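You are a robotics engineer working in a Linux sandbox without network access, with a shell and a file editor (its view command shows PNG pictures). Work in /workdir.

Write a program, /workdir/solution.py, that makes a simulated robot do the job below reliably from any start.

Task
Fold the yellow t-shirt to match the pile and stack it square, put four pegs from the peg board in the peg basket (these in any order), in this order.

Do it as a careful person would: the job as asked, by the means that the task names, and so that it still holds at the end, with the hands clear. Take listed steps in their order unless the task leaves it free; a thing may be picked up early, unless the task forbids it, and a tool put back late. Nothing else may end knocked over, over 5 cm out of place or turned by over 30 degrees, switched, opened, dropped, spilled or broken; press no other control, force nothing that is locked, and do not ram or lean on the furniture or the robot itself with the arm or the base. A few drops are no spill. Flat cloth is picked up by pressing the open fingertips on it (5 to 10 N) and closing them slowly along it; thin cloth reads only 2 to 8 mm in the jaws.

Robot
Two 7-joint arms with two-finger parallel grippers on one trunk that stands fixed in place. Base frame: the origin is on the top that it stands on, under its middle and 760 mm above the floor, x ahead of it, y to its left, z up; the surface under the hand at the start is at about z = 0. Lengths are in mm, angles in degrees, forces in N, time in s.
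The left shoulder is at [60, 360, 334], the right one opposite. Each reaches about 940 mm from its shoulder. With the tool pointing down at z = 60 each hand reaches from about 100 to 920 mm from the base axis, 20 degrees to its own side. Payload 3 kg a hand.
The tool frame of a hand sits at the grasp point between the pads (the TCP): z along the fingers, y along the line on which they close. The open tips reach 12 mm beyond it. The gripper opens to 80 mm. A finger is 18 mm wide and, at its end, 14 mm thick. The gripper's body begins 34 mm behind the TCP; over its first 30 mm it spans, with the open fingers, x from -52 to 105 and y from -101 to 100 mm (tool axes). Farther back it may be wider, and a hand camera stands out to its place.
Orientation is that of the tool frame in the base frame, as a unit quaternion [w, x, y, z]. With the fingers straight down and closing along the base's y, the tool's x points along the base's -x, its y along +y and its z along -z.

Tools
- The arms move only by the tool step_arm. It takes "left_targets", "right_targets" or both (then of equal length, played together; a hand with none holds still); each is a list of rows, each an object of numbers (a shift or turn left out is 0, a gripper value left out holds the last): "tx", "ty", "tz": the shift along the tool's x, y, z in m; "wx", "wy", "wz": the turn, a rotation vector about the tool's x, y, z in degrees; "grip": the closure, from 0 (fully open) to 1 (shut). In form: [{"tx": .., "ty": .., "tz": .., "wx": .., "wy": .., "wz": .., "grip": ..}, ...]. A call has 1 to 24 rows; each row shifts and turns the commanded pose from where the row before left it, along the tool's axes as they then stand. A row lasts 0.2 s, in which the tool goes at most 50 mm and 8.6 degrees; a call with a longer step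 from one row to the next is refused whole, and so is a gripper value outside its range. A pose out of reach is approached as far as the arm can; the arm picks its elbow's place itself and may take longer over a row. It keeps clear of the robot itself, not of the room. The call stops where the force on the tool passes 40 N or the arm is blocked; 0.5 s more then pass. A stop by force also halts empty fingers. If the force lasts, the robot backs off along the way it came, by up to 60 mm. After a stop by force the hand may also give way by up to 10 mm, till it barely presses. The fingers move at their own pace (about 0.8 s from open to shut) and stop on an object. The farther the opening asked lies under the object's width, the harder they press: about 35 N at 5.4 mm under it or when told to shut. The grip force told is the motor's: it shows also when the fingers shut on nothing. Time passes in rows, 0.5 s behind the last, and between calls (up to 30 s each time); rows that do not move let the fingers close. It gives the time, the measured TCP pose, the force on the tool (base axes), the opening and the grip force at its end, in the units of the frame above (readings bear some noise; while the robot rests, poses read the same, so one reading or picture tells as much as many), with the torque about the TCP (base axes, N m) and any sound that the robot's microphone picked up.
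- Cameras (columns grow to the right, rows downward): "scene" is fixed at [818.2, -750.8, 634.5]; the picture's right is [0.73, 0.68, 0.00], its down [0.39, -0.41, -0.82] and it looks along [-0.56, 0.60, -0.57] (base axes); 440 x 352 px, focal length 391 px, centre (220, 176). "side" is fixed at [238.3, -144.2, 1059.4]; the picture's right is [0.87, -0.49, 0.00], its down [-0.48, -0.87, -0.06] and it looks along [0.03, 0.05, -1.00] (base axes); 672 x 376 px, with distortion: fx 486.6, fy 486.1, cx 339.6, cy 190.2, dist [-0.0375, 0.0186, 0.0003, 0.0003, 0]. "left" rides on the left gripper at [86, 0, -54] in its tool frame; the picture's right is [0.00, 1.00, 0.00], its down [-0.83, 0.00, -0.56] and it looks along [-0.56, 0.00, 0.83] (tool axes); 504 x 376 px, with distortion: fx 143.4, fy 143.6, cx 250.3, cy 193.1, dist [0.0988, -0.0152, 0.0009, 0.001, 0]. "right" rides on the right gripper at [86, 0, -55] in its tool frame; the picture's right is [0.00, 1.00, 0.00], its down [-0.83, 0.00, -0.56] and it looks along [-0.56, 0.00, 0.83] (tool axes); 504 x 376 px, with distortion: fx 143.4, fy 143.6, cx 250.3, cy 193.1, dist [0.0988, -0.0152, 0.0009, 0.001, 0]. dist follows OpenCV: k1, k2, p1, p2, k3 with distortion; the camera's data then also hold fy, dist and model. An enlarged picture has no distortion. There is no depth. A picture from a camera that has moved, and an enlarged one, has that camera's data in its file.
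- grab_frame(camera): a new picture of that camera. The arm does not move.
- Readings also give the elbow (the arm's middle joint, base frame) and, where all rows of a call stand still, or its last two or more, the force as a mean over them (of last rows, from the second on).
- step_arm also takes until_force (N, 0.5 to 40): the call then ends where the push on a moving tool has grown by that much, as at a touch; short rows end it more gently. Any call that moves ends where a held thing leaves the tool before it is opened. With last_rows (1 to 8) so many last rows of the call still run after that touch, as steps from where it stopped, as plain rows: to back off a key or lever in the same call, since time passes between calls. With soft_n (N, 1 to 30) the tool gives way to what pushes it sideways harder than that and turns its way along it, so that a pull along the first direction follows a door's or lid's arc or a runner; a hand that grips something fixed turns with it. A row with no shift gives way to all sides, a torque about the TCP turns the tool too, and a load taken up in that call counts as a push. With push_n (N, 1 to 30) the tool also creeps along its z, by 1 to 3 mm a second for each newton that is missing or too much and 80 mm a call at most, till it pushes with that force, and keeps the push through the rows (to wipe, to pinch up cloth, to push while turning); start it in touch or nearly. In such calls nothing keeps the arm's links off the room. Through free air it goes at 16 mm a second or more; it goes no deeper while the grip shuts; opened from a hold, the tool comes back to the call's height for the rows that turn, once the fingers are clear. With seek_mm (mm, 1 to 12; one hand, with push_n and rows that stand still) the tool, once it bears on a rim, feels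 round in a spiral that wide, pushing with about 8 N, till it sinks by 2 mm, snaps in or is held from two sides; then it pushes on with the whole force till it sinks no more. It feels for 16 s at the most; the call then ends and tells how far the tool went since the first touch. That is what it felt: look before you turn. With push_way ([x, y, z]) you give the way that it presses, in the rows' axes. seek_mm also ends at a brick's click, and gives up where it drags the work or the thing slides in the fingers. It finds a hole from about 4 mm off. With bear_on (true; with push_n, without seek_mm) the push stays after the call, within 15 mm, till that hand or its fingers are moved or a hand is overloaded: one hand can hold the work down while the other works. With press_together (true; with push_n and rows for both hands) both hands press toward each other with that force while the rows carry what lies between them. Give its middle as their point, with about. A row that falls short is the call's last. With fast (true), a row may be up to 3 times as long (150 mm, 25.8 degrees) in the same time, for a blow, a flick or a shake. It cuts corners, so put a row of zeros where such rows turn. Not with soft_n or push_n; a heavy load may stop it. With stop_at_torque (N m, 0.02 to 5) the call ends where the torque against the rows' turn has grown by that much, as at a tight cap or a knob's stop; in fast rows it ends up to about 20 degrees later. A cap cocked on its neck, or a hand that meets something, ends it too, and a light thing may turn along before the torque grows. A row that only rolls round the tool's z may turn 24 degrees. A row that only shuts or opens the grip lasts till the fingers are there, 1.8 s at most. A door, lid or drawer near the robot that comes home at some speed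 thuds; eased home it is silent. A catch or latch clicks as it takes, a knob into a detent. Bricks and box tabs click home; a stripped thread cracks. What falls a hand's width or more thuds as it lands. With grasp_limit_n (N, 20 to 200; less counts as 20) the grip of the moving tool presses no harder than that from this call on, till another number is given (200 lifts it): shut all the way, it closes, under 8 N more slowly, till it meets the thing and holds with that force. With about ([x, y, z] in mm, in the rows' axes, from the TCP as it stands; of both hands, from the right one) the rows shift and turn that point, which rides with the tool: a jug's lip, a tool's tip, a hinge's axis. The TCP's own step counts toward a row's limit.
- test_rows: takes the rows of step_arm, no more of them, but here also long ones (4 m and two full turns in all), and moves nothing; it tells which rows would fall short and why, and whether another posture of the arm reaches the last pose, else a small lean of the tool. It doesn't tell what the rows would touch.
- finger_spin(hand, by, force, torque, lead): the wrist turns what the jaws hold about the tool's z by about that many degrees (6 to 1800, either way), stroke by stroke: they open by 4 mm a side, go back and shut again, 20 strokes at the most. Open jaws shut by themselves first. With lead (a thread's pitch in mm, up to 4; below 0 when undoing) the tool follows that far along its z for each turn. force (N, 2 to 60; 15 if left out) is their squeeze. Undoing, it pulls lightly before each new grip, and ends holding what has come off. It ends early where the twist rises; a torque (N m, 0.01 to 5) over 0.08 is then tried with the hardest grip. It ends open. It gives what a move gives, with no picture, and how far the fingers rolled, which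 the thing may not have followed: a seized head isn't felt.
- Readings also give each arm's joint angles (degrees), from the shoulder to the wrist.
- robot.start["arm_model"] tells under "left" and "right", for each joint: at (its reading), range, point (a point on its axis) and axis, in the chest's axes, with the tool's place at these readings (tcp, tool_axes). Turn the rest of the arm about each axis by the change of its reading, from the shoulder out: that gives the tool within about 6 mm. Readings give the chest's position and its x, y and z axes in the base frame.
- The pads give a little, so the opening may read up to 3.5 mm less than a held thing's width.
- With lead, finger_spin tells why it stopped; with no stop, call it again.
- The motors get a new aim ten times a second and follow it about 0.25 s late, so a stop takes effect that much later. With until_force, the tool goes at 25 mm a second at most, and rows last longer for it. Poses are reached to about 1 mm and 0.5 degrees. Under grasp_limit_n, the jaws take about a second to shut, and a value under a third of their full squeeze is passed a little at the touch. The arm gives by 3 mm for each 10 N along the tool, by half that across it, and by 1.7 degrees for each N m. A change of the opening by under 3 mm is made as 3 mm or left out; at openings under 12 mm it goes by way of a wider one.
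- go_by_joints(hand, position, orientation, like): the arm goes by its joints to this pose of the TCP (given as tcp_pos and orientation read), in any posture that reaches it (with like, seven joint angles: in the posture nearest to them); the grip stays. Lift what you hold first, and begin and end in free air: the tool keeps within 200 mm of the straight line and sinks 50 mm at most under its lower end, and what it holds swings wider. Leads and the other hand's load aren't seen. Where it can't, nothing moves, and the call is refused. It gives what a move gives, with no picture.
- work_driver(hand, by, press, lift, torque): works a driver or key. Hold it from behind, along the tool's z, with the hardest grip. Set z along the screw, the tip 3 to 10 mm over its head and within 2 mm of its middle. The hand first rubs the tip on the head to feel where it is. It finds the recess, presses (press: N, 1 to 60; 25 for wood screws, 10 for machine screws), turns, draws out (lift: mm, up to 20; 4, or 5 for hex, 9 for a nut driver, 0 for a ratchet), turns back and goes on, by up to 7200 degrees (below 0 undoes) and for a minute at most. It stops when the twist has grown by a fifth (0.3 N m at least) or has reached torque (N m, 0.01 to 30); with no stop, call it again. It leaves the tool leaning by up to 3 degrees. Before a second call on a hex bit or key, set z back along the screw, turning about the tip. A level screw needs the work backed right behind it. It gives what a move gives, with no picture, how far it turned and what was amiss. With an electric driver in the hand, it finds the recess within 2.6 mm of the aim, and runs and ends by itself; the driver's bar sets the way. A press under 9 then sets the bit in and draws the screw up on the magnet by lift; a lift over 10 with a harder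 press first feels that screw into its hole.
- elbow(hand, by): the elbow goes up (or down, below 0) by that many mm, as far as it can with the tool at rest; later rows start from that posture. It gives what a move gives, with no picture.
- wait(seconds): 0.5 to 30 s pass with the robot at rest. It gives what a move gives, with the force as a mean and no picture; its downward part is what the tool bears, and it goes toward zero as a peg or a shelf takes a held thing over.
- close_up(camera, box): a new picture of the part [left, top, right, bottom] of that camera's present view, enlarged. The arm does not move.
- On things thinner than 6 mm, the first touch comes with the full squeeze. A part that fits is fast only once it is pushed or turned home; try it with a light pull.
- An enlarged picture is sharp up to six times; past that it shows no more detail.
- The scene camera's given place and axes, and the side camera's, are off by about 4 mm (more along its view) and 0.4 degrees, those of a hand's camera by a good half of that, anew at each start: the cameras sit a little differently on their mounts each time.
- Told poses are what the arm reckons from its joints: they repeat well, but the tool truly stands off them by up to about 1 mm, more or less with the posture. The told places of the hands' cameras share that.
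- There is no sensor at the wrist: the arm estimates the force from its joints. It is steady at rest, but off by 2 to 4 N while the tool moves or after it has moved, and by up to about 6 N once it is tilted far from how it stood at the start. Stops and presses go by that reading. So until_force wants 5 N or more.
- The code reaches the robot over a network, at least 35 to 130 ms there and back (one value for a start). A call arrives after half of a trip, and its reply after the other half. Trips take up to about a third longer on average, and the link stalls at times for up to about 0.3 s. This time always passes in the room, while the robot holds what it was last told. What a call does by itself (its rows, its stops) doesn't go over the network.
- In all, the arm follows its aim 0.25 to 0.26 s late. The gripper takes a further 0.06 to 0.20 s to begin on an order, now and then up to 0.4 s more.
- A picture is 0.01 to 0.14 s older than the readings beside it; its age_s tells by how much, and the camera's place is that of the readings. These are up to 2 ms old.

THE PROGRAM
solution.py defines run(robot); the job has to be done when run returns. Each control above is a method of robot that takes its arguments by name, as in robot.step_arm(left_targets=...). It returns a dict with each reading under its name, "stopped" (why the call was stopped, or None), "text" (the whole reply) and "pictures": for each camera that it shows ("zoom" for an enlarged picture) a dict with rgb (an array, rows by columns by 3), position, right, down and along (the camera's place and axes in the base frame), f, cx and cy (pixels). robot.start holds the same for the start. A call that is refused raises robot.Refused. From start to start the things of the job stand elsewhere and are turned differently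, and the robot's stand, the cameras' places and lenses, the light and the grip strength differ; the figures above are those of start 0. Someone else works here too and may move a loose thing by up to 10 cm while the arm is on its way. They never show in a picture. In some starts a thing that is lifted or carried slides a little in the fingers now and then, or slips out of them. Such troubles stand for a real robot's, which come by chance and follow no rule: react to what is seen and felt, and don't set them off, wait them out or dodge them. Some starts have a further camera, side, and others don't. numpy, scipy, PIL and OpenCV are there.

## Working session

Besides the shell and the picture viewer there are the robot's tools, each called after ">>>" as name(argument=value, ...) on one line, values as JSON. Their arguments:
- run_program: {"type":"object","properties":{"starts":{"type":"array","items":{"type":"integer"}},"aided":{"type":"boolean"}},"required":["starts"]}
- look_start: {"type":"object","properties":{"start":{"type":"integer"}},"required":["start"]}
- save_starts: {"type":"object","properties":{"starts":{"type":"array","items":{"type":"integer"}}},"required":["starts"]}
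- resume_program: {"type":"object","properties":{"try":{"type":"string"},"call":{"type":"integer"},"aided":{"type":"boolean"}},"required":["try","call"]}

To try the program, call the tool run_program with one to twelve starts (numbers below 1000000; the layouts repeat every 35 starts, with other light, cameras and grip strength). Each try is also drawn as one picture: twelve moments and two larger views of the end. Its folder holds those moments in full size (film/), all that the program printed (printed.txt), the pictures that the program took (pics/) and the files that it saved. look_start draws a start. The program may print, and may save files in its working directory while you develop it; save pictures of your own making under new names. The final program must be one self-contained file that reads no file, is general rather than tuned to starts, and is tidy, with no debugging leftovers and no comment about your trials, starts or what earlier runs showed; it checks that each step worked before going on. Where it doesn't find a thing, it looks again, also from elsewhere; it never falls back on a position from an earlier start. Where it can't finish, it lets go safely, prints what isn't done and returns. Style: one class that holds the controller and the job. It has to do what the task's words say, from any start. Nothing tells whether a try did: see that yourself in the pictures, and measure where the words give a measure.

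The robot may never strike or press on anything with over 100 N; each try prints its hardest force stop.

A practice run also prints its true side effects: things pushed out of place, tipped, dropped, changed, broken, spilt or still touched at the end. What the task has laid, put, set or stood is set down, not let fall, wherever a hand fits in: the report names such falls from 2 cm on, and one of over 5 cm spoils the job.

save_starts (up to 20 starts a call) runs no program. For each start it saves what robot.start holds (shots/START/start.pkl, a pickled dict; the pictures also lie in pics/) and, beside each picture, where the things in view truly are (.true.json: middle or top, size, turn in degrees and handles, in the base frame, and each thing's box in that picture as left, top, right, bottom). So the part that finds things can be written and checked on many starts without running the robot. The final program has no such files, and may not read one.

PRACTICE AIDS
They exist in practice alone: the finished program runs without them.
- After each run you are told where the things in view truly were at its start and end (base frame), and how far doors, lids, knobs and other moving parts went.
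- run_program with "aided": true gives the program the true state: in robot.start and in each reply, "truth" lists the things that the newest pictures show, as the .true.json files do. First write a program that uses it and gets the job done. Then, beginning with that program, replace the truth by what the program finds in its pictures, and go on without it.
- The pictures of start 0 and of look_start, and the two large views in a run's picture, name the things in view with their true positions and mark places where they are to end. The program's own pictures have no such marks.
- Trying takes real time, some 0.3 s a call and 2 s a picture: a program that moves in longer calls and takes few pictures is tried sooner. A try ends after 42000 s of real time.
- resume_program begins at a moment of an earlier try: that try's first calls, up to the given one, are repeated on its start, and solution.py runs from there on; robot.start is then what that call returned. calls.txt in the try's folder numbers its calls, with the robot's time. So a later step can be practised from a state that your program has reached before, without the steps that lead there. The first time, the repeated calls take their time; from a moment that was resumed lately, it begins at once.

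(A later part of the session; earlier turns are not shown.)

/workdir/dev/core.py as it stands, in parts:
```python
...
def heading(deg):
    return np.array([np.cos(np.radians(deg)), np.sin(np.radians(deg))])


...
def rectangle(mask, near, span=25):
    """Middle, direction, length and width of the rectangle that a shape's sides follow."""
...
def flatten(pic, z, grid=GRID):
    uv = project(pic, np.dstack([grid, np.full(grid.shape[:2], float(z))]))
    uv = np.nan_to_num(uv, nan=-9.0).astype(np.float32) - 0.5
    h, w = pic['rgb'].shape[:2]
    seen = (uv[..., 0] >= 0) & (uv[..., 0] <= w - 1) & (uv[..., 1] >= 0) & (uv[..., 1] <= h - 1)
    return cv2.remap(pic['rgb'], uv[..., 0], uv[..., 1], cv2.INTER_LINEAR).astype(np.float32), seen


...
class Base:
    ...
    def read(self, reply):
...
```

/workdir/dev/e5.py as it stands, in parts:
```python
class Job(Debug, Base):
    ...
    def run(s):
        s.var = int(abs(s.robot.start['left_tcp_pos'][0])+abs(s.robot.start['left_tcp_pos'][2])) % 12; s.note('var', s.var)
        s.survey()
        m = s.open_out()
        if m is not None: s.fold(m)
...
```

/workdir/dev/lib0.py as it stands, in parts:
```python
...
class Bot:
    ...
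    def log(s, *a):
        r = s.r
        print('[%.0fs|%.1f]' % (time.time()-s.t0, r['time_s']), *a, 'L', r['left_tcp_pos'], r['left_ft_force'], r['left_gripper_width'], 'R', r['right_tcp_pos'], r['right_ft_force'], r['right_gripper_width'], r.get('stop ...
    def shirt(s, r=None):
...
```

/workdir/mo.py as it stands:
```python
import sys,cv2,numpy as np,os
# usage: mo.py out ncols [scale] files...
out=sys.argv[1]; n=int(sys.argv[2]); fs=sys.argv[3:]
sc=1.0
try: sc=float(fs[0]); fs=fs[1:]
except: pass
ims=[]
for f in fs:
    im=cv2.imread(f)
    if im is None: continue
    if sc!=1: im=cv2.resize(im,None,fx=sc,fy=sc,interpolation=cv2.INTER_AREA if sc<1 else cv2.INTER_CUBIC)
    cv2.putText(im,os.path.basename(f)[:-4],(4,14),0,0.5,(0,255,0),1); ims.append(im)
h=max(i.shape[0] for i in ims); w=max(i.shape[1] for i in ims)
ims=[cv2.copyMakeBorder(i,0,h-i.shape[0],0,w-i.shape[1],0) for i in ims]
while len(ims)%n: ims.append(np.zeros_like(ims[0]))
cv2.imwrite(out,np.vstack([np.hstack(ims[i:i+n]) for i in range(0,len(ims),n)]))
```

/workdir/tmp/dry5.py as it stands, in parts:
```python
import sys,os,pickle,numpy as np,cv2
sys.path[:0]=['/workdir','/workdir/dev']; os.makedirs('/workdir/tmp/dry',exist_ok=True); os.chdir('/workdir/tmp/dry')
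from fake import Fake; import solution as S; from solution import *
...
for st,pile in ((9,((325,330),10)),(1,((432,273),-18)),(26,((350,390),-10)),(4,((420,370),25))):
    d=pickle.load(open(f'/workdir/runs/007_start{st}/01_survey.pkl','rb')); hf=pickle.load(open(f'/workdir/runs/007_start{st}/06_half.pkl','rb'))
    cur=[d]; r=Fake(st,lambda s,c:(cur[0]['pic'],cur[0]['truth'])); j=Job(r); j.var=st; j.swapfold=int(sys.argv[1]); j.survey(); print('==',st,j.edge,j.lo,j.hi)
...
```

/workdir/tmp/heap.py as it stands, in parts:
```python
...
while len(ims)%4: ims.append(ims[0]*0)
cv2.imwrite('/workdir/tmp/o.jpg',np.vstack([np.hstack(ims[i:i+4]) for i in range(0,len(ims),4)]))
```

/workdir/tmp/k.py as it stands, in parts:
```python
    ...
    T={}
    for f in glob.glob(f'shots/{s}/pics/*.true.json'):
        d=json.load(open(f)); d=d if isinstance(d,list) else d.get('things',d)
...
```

```bash
cd /workdir; cat > dev/tv.py <<'E'
import sys,pickle,glob,numpy as np,cv2
sys.path[:0]=['/workdir/dev']; from core import *
def load(f): return pickle.load(open(glob.glob('/workdir/runs/'+f+'.pkl')[0],'rb'))
def tr(d,name): 
    r=[t for t in d['truth'] or [] if t['name'].startswith(name) and 'centre' in t]; return r[0] if r else None
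def top(d,c,a,w,h,z,sc=1.0):
    X,Y=np.meshgrid(np.arange(-w/2,w/2,1/sc),np.arange(h/2,-h/2,-1/sc)); g=np.asarray(c)[:2]+X[...,None]*heading(a)+Y[...,None]*heading(a+90)
    im=np.ascontiguousarray(flatten(d['pic'],z,g)[0].astype(np.uint8)[:,:,::-1])
    px=lambda p:(int(((np.array(p[:2])-c[:2])@heading(a)+w/2)*sc),int((h/2-(np.array(p[:2])-c[:2])@heading(a+90))*sc))
    return im,px
def sheet(ims,n,out='/workdir/tmp/o.jpg'):
    h=max(i.shape[0] for i in ims); w=max(i.shape[1] for i in ims); ims=[cv2.copyMakeBorder(i,0,h-i.shape[0],0,w-i.shape[1],0) for i in ims]
    while len(ims)%n: ims.append(ims[0]*0)
    cv2.imwrite(out,np.vstack([np.hstack(ims[i:i+n]) for i in range(0,len(ims),n)]))
def label(im,t): cv2.putText(im,t,(3,13),0,.45,(0,255,0),1); return im
E
python - <<'E'
import sys; sys.path[:0]=['/workdir/dev']; from tv import *
ims=[]
for f in ('008_start1/13_pile','008_start3/09_pile','008_start6/11_pile','008_start1/16_stack'):
    d=load(f); t=tr(d,'folded blue'); c=np.array(t['centre']); print(t, tr(d,'folded white'), tr(d,'linen'))
    im,px=top(d,c,t['yaw']-90,320,280,45 if 'pile' in f else 65,2); cv2.rectangle(im,(int(320-229),int(280-189)),(320+229,280+189),(0,255,0),1); ims.append(im)
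sheet(ims,2)
E
```

```text
{'name': 'folded blue t-shirt', 'centre': [394.0, 300.0, 41.0], 'size': [189.0, 229.0, 21.0], 'yaw': 105.0, 'tilt': 0, 'foot_top_z': [31.0, 52.0]} None None
{'name': 'folded blue t-shirt', 'centre': [413.0, 332.0, 41.0], 'size': [189.0, 229.0, 21.0], 'yaw': 79.0, 'tilt': 0, 'foot_top_z': [31.0, 52.0]} None None
{'name': 'folded blue t-shirt', 'centre': [432.0, 319.0, 41.0], 'size': [189.0, 229.0, 21.0], 'yaw': 108.0, 'tilt': 0, 'foot_top_z': [31.0, 52.0]} None None
{'name': 'folded blue t-shirt', 'centre': [394.0, 300.0, 41.0], 'size': [189.0, 229.0, 21.0], 'yaw': 105.0, 'tilt': 0, 'foot_top_z': [31.0, 52.0]} None None
```

View /workdir/tmp/o.jpg

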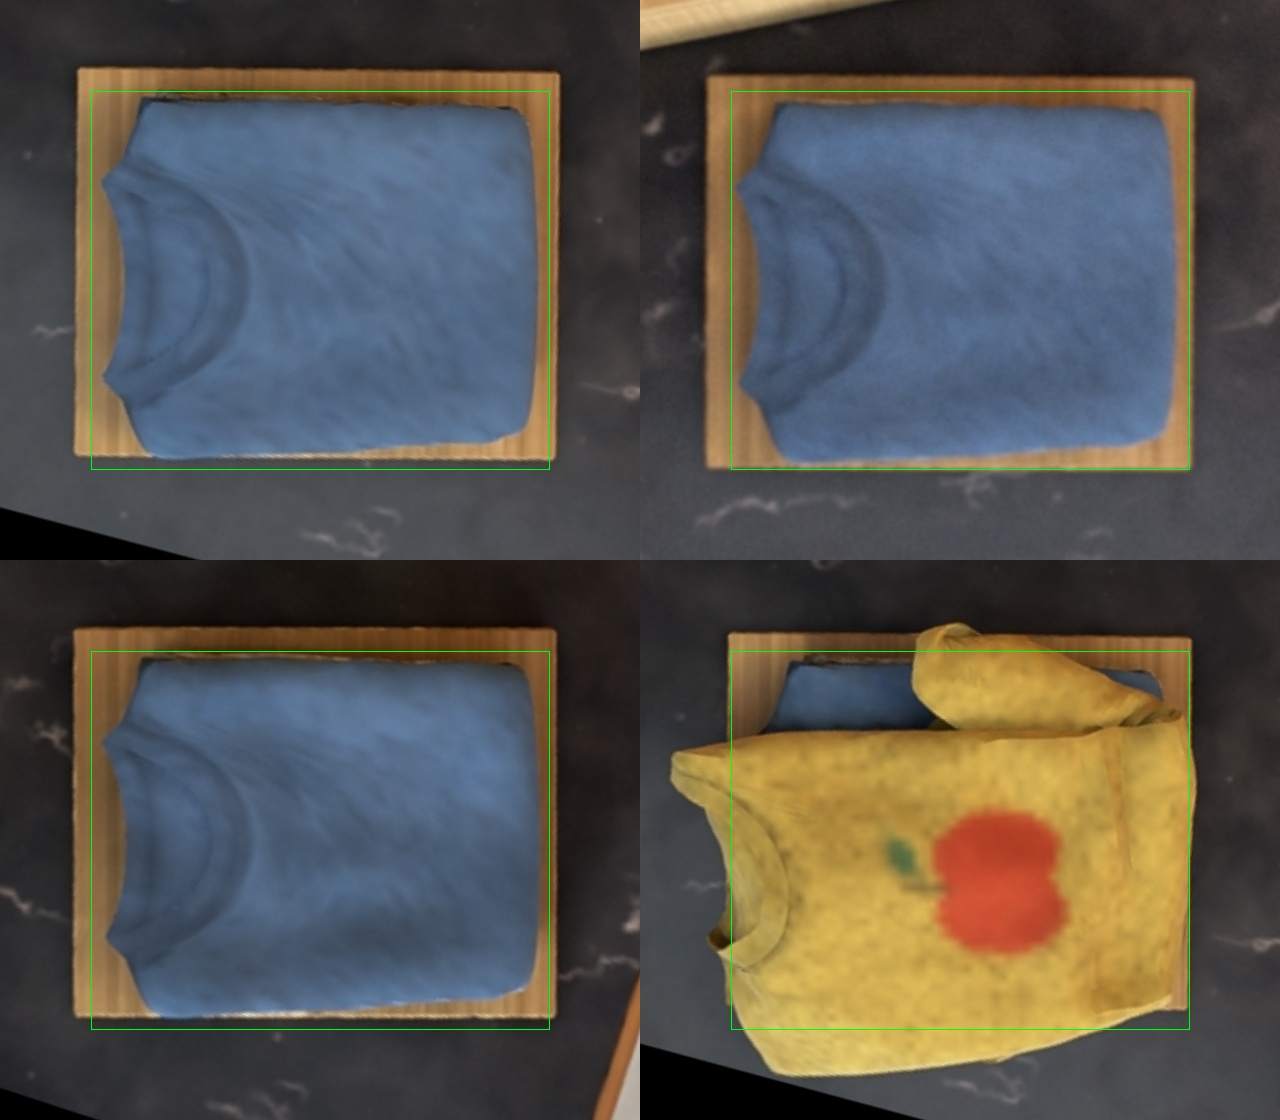

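```bash
cd /workdir; python - <<'E'
import sys; sys.path[:0]=['/workdir/dev']; from tv import *
ims=[]
for f in ('008_start3/05_c2','008_start3/07_side','008_start3/08_side','008_start3/10_packet','008_start24/09_c5','008_start24/11_side','008_start24/12_side','008_start24/06_c3','008_start9/08_end','008_start9/10_side','008_start9/11_side','008_start9/13_packet'):
    d=load(f); t=tr(d,'yellow'); im,px=top(d,np.array([380,-20 if 'start9' not in f else 30]),0,500,490,10,1)
    for p in t['own_corners']+[t['neck']]: cv2.circle(im,px(p),2,(255,0,0),-1)
    ims.append(label(im,f+' top %d'%t['top_z']))
sheet(ims,4)
E
```

```text
(no output)
```

View /workdir/tmp/o.jpg

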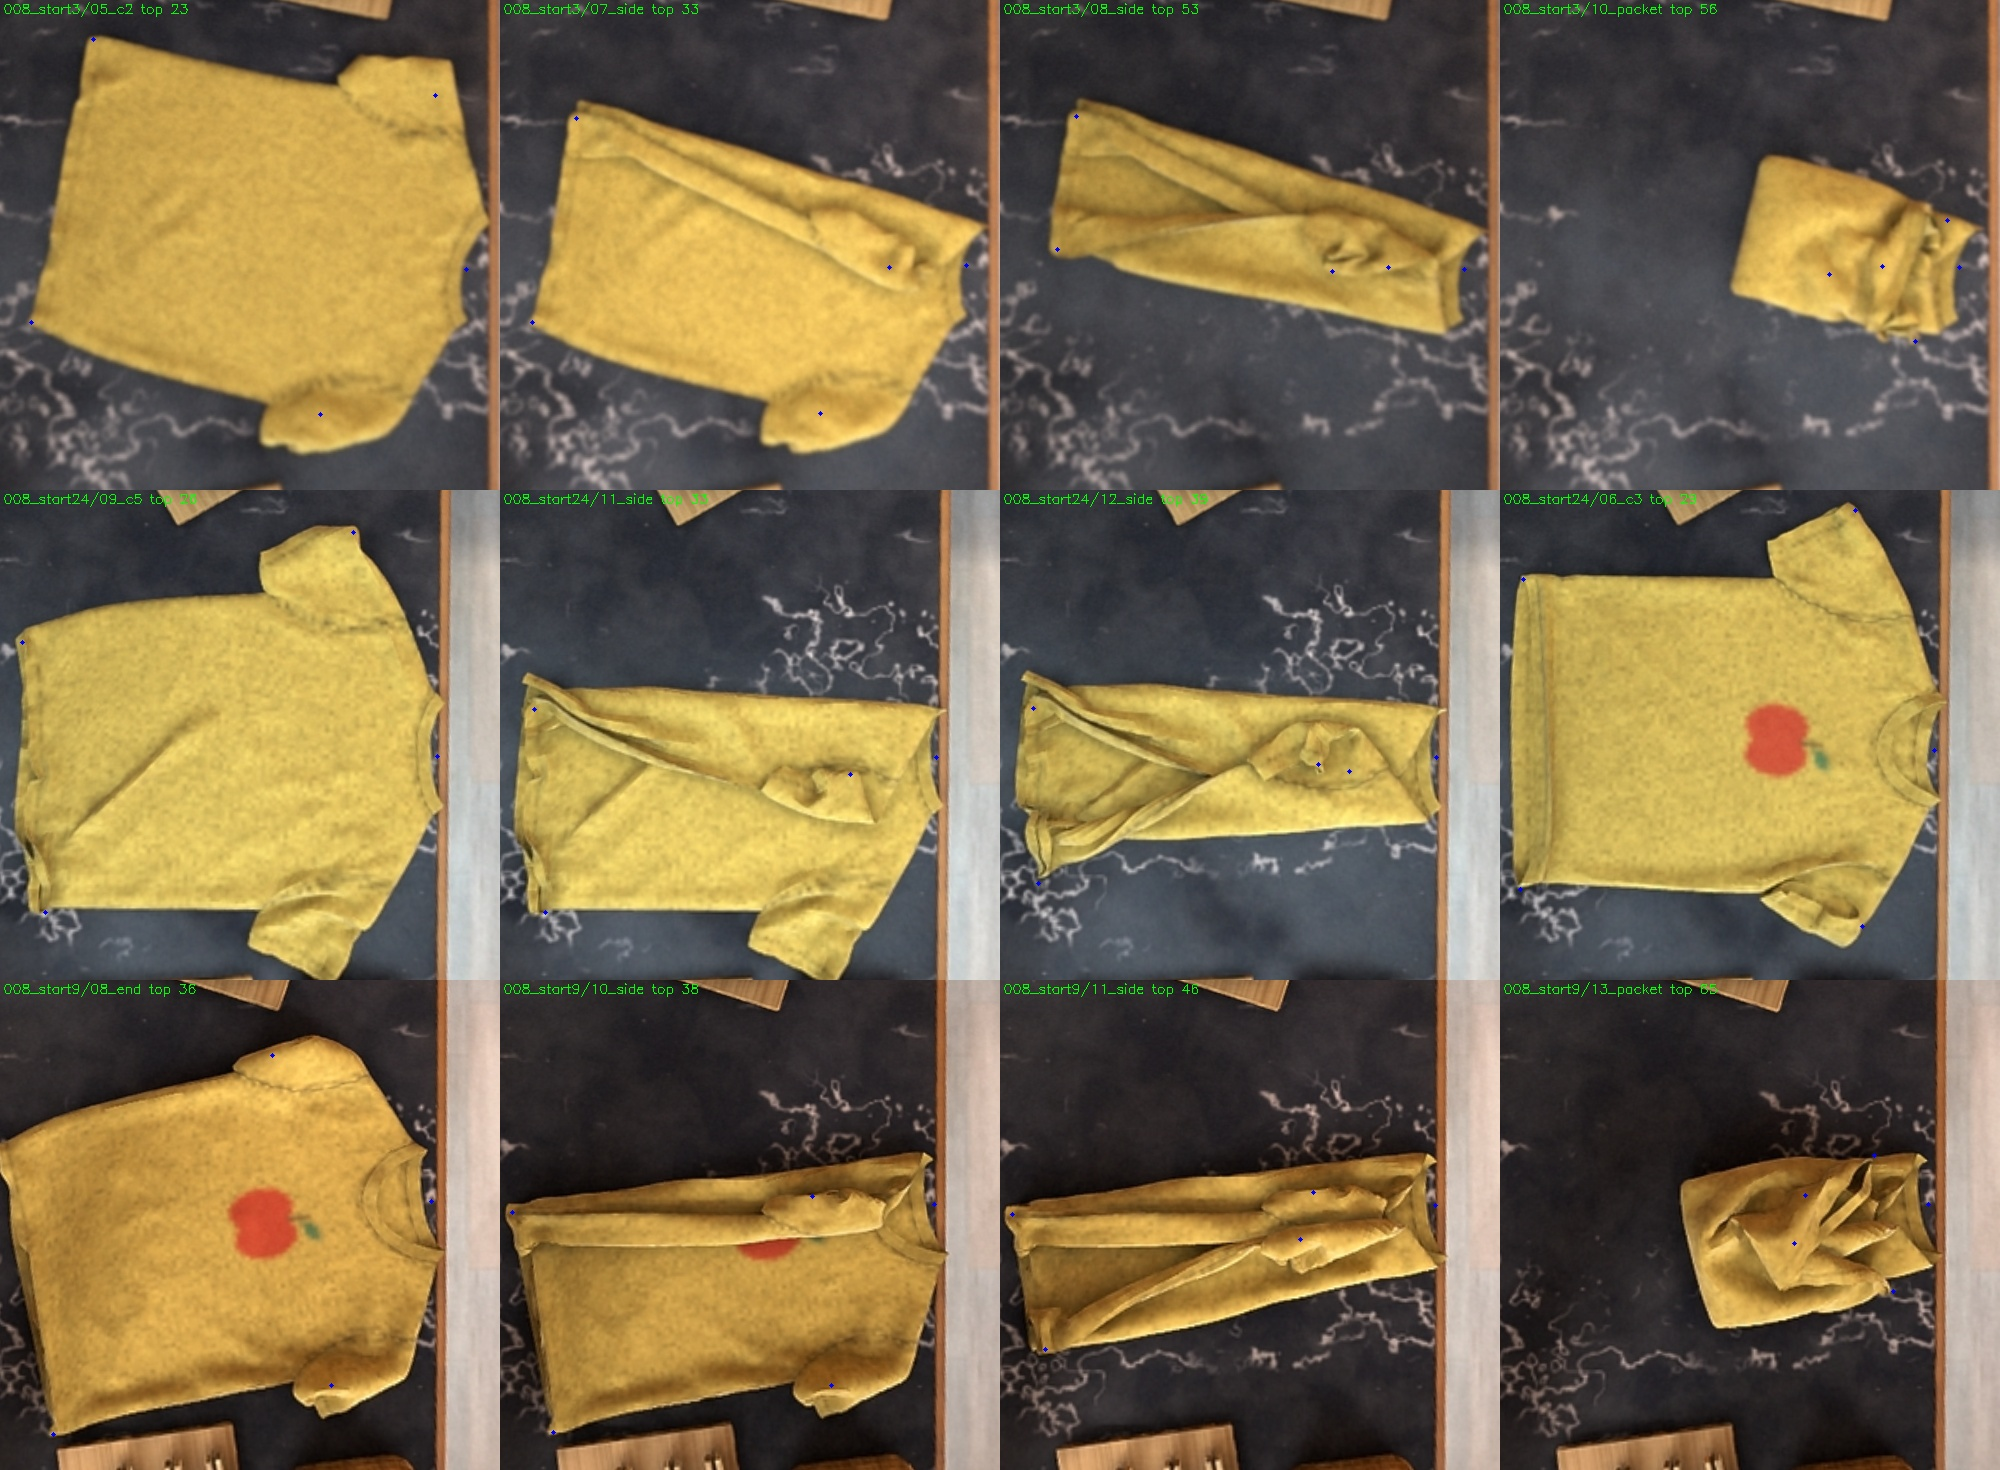

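```bash
cd /workdir; python - <<'E'
import sys,re,glob; sys.path[:0]=['/workdir/dev']; from tv import *
for f in ('008_start1/16_stack','008_start3/05_c2'):
    for t in load(f)['truth']:
        if 'yellow' in t['name'] or 'goal' in t['name']: print(t)
for f in sorted(glob.glob('runs/008_start*/log.txt')):
    L=open(f).read().split('\n'); var=int(L[0].split()[1]); out=[]; t0=0
    for l in L:
        m=re.match(r'\[ *\d+\| *([\d.]+)\]',l)
        if not m: continue
        t=float(m[1])
        if 'push_n' in l: out.append('%.1fs:'%(t-t0)+','.join('z%s w%s g%s'%x for x in re.findall(r'[LR] -?\d+ -?\d+ (\d+) \(.*?\) F [-\d ]+w([\d.]+) g(\d+)',l)))
        t0=t
    print(f[5:16],'steps' if var%2 else 'once ',' | '.join(out))
E
head -30 runs/008_start3/calls.txt | cut -c1-200; ls runs/008_start3 runs/008_start3/film | head -60
```

```text
{'name': 'yellow t-shirt', 'centre': [396.0, 278.0, 62.0], 'corners': [[242.0, 305.0, 55.0], [327.0, 145.0, 18.0], [516.0, 244.0, 64.0], [484.0, 391.0, 65.0]], 'top_z': 84.0, 'own_corners': [[370.0, 197.0, 34.0], [357.0, 384.0, 66.0], [337.0, 299.0, 53.0], [332.0, 234.0, 53.0]], 'lies_open': 0.33, 'neck': [276.0, 256.0, 29.0]}
{'name': 'yellow t-shirt', 'centre': [408.0, -11.0, 4.0], 'corners': [[161.0, -97.0, 10.0], [512.0, -213.0, 6.0], [579.0, 162.0, 17.0], [223.0, 186.0, 13.0]], 'top_z': 23.0, 'own_corners': [[161.0, -97.0, 10.0], [223.0, 186.0, 13.0], [565.0, 130.0, 1.0], [450.0, -189.0, 1.0]], 'lies_open': 0.92, 'neck': [596.0, -44.0, 2.0]}
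008_start0/ once  6.2s:z17 w7.7 g4,z15 w3.1 g35 | 6.2s:z17 w3.8 g12,z17 w3.8 g10 | 2.6s:z15 w3.8 g35,z17 w3.1 g35 | 6.2s:z17 w3.1 g7,z16 w2.8 g8 | 6.1s:z17 w2.4 g7,z15 w2.8 g5 | 3.1s:z15 w1.8 g35,z15 w3.1 g34
008_start1/ once  6.2s:z15 w3.2 g29,z16 w7.5 g4 | 2.2s:z16 w2.0 g33,z18 w2.2 g33 | 6.2s:z16 w2.0 g32,z16 w2.8 g6 | 6.2s:z16 w4.0 g9,z15 w3.5 g33 | 2.4s:z16 w2.5 g34,z16 w4.5 g33 | 2.4s:z15 w3.5 g33,z18 w3.0 g33 | 2.6s:z19 w2.5 g33,z21 w4.2 g33 | 4.4s:z20 w4.5 g33,z22 w2.2 g33
008_start10 once  2.8s:z18 w4.8 g35,z19 w4.2 g35 | 6.2s:z17 w1.5 g35,z15 w4.5 g11 | 3.5s:z14 w2.0 g35,z18 w1.8 g35 | 2.6s:z17 w4.0 g35,z15 w3.0 g35 | 6.2s:z16 w3.0 g12,z14 w2.5 g14 | 6.1s:z17 w3.5 g11,z15 w2.5 g35
008_start2/ steps 7.7s:z17 w4.9 g26,z14 w4.2 g8 | 11.6s:z15 w5.1 g4,z15 w2.2 g26 | 8.8s:z15 w3.1 g22,z14 w3.6 g26 | 9.0s:z16 w3.8 g26,z15 w2.3 g13 | 3.0s:z15 w3.6 g26,z15 w3.2 g26 | 11.6s:z15 w3.1 g26,z17 w6.2 g3
008_start21 once  2.2s:z21 w2.3 g37,z16 w3.2 g37 | 6.3s:z15 w0.9 g0,z16 w4.1 g37 | 6.2s:z20 w3.2 g37,z15 w8.7 g4 | 2.0s:z20 w3.5 g37,z15 w2.3 g37 | 3.0s:z17 w2.6 g37,z15 w3.5 g37 | 6.4s:z16 w0.0 g1,z15 w3.2 g7
008_start24 steps 7.0s:z15 w3.9 g11,z17 w6.6 g16 | 6.6s:z14 w2.2 g30,z15 w2.5 g30 | 2.8s:z16 w2.4 g30,z15 w2.4 g30 | 6.8s:z17 w2.2 g15,z17 w2.0 g14 | 8.0s:z14 w2.1 g13,z14 w2.9 g15 | 7.0s:z15 w2.1 g30,z16 w2.8 g30 | 5.0s:z14 w3.6 g30,z16 w3.2 g20 | 4.2s:z17 w2.0 g9,z17 w2.7 g30
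008_start26 steps 3.6s:z16 w6.3 g12,z19 w4.5 g20 | 7.0s:z15 w8.4 g3,z15 w3.0 g8 | 3.9s:z16 w19.8 g0,z16 w19.8 g0 | 12.4s:z16 w2.7 g8,z16 w2.1 g7 | 8.0s:z17 w2.4 g11,z16 w0.0 g3 | 7.4s:z16 w2.7 g7,z18 w8.1 g11
008_start3/ once  2.6s:z17 w3.0 g24,z16 w4.0 g23 | 2.0s:z16 w2.0 g24,z15 w2.8 g24 | 2.5s:z15 w2.5 g24,z16 w4.0 g24 | 6.2s:z15 w3.2 g24,z16 w4.0 g9 | 2.7s:z20 w3.2 g24,z19 w4.0 g24
008_start31 steps 7.4s:z17 w3.6 g8,z15 w4.2 g37 | 7.6s:z16 w3.6 g37,z15 w2.8 g10
008_start4/ once  2.5s:z17 w3.5 g40,z20 w2.3 g40 | 3.2s:z15 w2.4 g40,z17 w1.8 g40 | 6.1s:z18 w0.7 g40,z15 w2.8 g12 | 6.1s:z15 w2.9 g40,z19 w5.6 g7 | 6.1s:z18 w7.6 g7,z15 w0.0 g31 | 2.7s:z17 w3.6 g40,z17 w2.1 g37
008_start6/ once  6.2s:z18 w2.7 g20,z15 w7.8 g3 | 6.2s:z16 w2.7 g7,z17 w3.2 g10 | 6.2s:z15 w2.4 g7,z17 w3.8 g6 | 2.7s:z15 w2.4 g20,z16 w3.8 g20 | 6.2s:z19 w1.9 g20,z16 w4.6 g6 | 4.2s:z15 w0.0 g17,z19 w2.4 g20 | 5.0s:z20 w2.4 g20,z21 w2.7 g20
008_start9/ steps 3.4s:z18 w3.9 g21,z16 w5.1 g15 | 7.2s:z18 w5.1 g21,z16 w3.3 g6 | 8.0s:z15 w3.6 g3,z15 w1.8 g4 | 7.4s:z16 w3.3 g20,z15 w3.0 g6 | 7.3s:z17 w3.6 g21,z16 w3.3 g12 | 11.6s:z15 w7.2 g3,z18 w7.5 g2 | 7.4s:z16 w3.3 g21,z17 w8.1 g3 | 7.5s:z18 w3.0 g4,z18 w4.2 g5 | 4.2s:z22 w1.5 g21,z21 w0.0 g16
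1 1.8 s step_arm
2 1.9 s close_up
3 2.1 s close_up
4 3.8 s step_arm
5 5.2 s step_arm
6 7.8 s step_arm
7 9.9 s step_arm
8 15.6 s step_arm
9 17.8 s step_arm
10 21.2 s step_arm
11 22.4 s step_arm
12 25.3 s step_arm
13 25.4 s close_up
14 27.9 s step_arm
15 30.0 s step_arm
16 32.0 s step_arm
17 34.5 s step_arm
18 36.8 s step_arm
19 36.8 s grab_frame
20 41.5 s step_arm
21 42.7 s step_arm
22 45.0 s step_arm
23 45.1 s close_up
24 47.6 s step_arm
25 49.0 s step_arm
26 51.5 s step_arm
27 54.1 s step_arm
28 55.3 s step_arm
29 58.5 s step_arm
30 58.6 s close_up
runs/008_start3:
01_survey.jpg
01_survey.pkl
02_c0.jpg
02_c0.pkl
03_c1.jpg
03_c1.pkl
04_hang.jpg
04_hang.pkl
05_c2.jpg
05_c2.pkl
06_c2.jpg
06_c2.pkl
07_side.jpg
07_side.pkl
08_side.jpg
08_side.pkl
09_pile.jpg
09_pile.pkl
10_packet.jpg
10_packet.pkl
calls.txt
film
film.png
joints.txt
log.txt
pics
printed.txt
solution.py

runs/008_start3/film:
00_0s.png
01_5s.png
02_21s.png
03_28s.png
04_37s.png
05_43s.png
06_54s.png
07_61s.png
08_75s.png
09_82s.png
10_96s.png
11_100s.png
```

```bash
cd /workdir; python - <<'E'
import json,glob,numpy as np,pickle
out={}
for s in range(40):
    d=pickle.load(open(f'shots/{s}/start.pkl','rb')); T={}
    for f in glob.glob(f'shots/{s}/pics/*.true.json'):
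        j=json.load(open(f)); j=j if isinstance(j,list) else j.get('things',j)
        for t in j:
            if 'centre' in t: T[t['name']]=t
    y=T['yellow t-shirt']; oc=np.array(y['own_corners']); st=('A' if y['neck'][2]>20 else 'B')+('+' if oc[2,1]>oc[3,1] else '-')
    out[s]=st; print(s,st,y['centre'],round(d['left_tcp_pos'][0]*10)+round(d['right_tcp_pos'][0]*10)*10000,end=' | ')
key={round(pickle.load(open(f'shots/{s}/start.pkl','rb'))['left_tcp_pos'][0]*10):s for s in range(40)}; print(len(key)); open('dev/key.py','w').write('KEY = '+repr(key)+'\n')
E
python mo.py tmp/o.jpg 3 1.4 shots/{3,15,24,27,30,39}/pics/000_scene.png
```

```text
0 B- [336.0, 53.0, 30.0] 38926655 | 1 B+ [368.0, -72.0, 30.0] 39785560 | 2 B- [386.0, -47.0, 30.0] 43034828 | 3 B+ [368.0, -72.0, 30.0] 47555958 | 4 A- [326.0, 6.0, 30.0] 40005554 | 5 A- [376.0, -44.0, 30.0] 44805540 | 6 A+ [378.0, -75.0, 30.0] 47705354 | 7 A- [376.0, -44.0, 30.0] 41725565 | 8 B- [386.0, -47.0, 30.0] 40195980 | 9 A+ [328.0, 24.0, 30.0] 39865576 | 10 A- [376.0, 56.0, 30.0] 35105560 | 11 A- [376.0, -44.0, 30.0] 33876035 | 12 A+ [378.0, -75.0, 30.0] 35045674 | 13 A- [376.0, -44.0, 30.0] 43615565 | 14 A+ [378.0, -75.0, 30.0] 33005573 | 15 B+ [368.0, -22.0, 30.0] 39635537 | 16 B- [386.0, -47.0, 30.0] 46525491 | 17 A- [376.0, 6.0, 30.0] 36055581 | 18 B+ [368.0, -72.0, 30.0] 46245299 | 19 B- [386.0, -47.0, 30.0] 40275424 | 20 A- [376.0, -44.0, 30.0] 45815893 | 21 A+ [378.0, 25.0, 30.0] 40005744 | 22 A- [376.0, -44.0, 30.0] 41895497 | 23 A+ [378.0, -76.0, 30.0] 40384841 | 24 B+ [318.0, -22.0, 30.0] 44815576 | 25 B+ [368.0, -72.0, 30.0] 40235571 | 26 A- [376.0, 56.0, 30.0] 42526212 | 27 B- [386.0, -47.0, 30.0] 46175587 | 28 B- [386.0, -47.0, 30.0] 46736020 | 29 A+ [378.0, -75.0, 30.0] 48034849 | 30 B+ [368.0, -72.0, 30.0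] 37394844 | 31 A+ [328.0, -26.0, 30.0] 38894854 | 32 B+ [368.0, 28.0, 30.0] 47195780 | 33 A- [376.0, -44.0, 30.0] 36185569 | 34 B+ [368.0, -22.0, 30.0] 34404847 | 35 B- [336.0, 53.0, 30.0] 42196262 | 36 B+ [368.0, -72.0, 30.0] 42834846 | 37 B- [386.0, -47.0, 30.0] 50905915 | 38 B+ [368.0, -72.0, 30.0] 45886641 | 39 A- [326.0, 6.0, 30.0] 40436535 | 37
```

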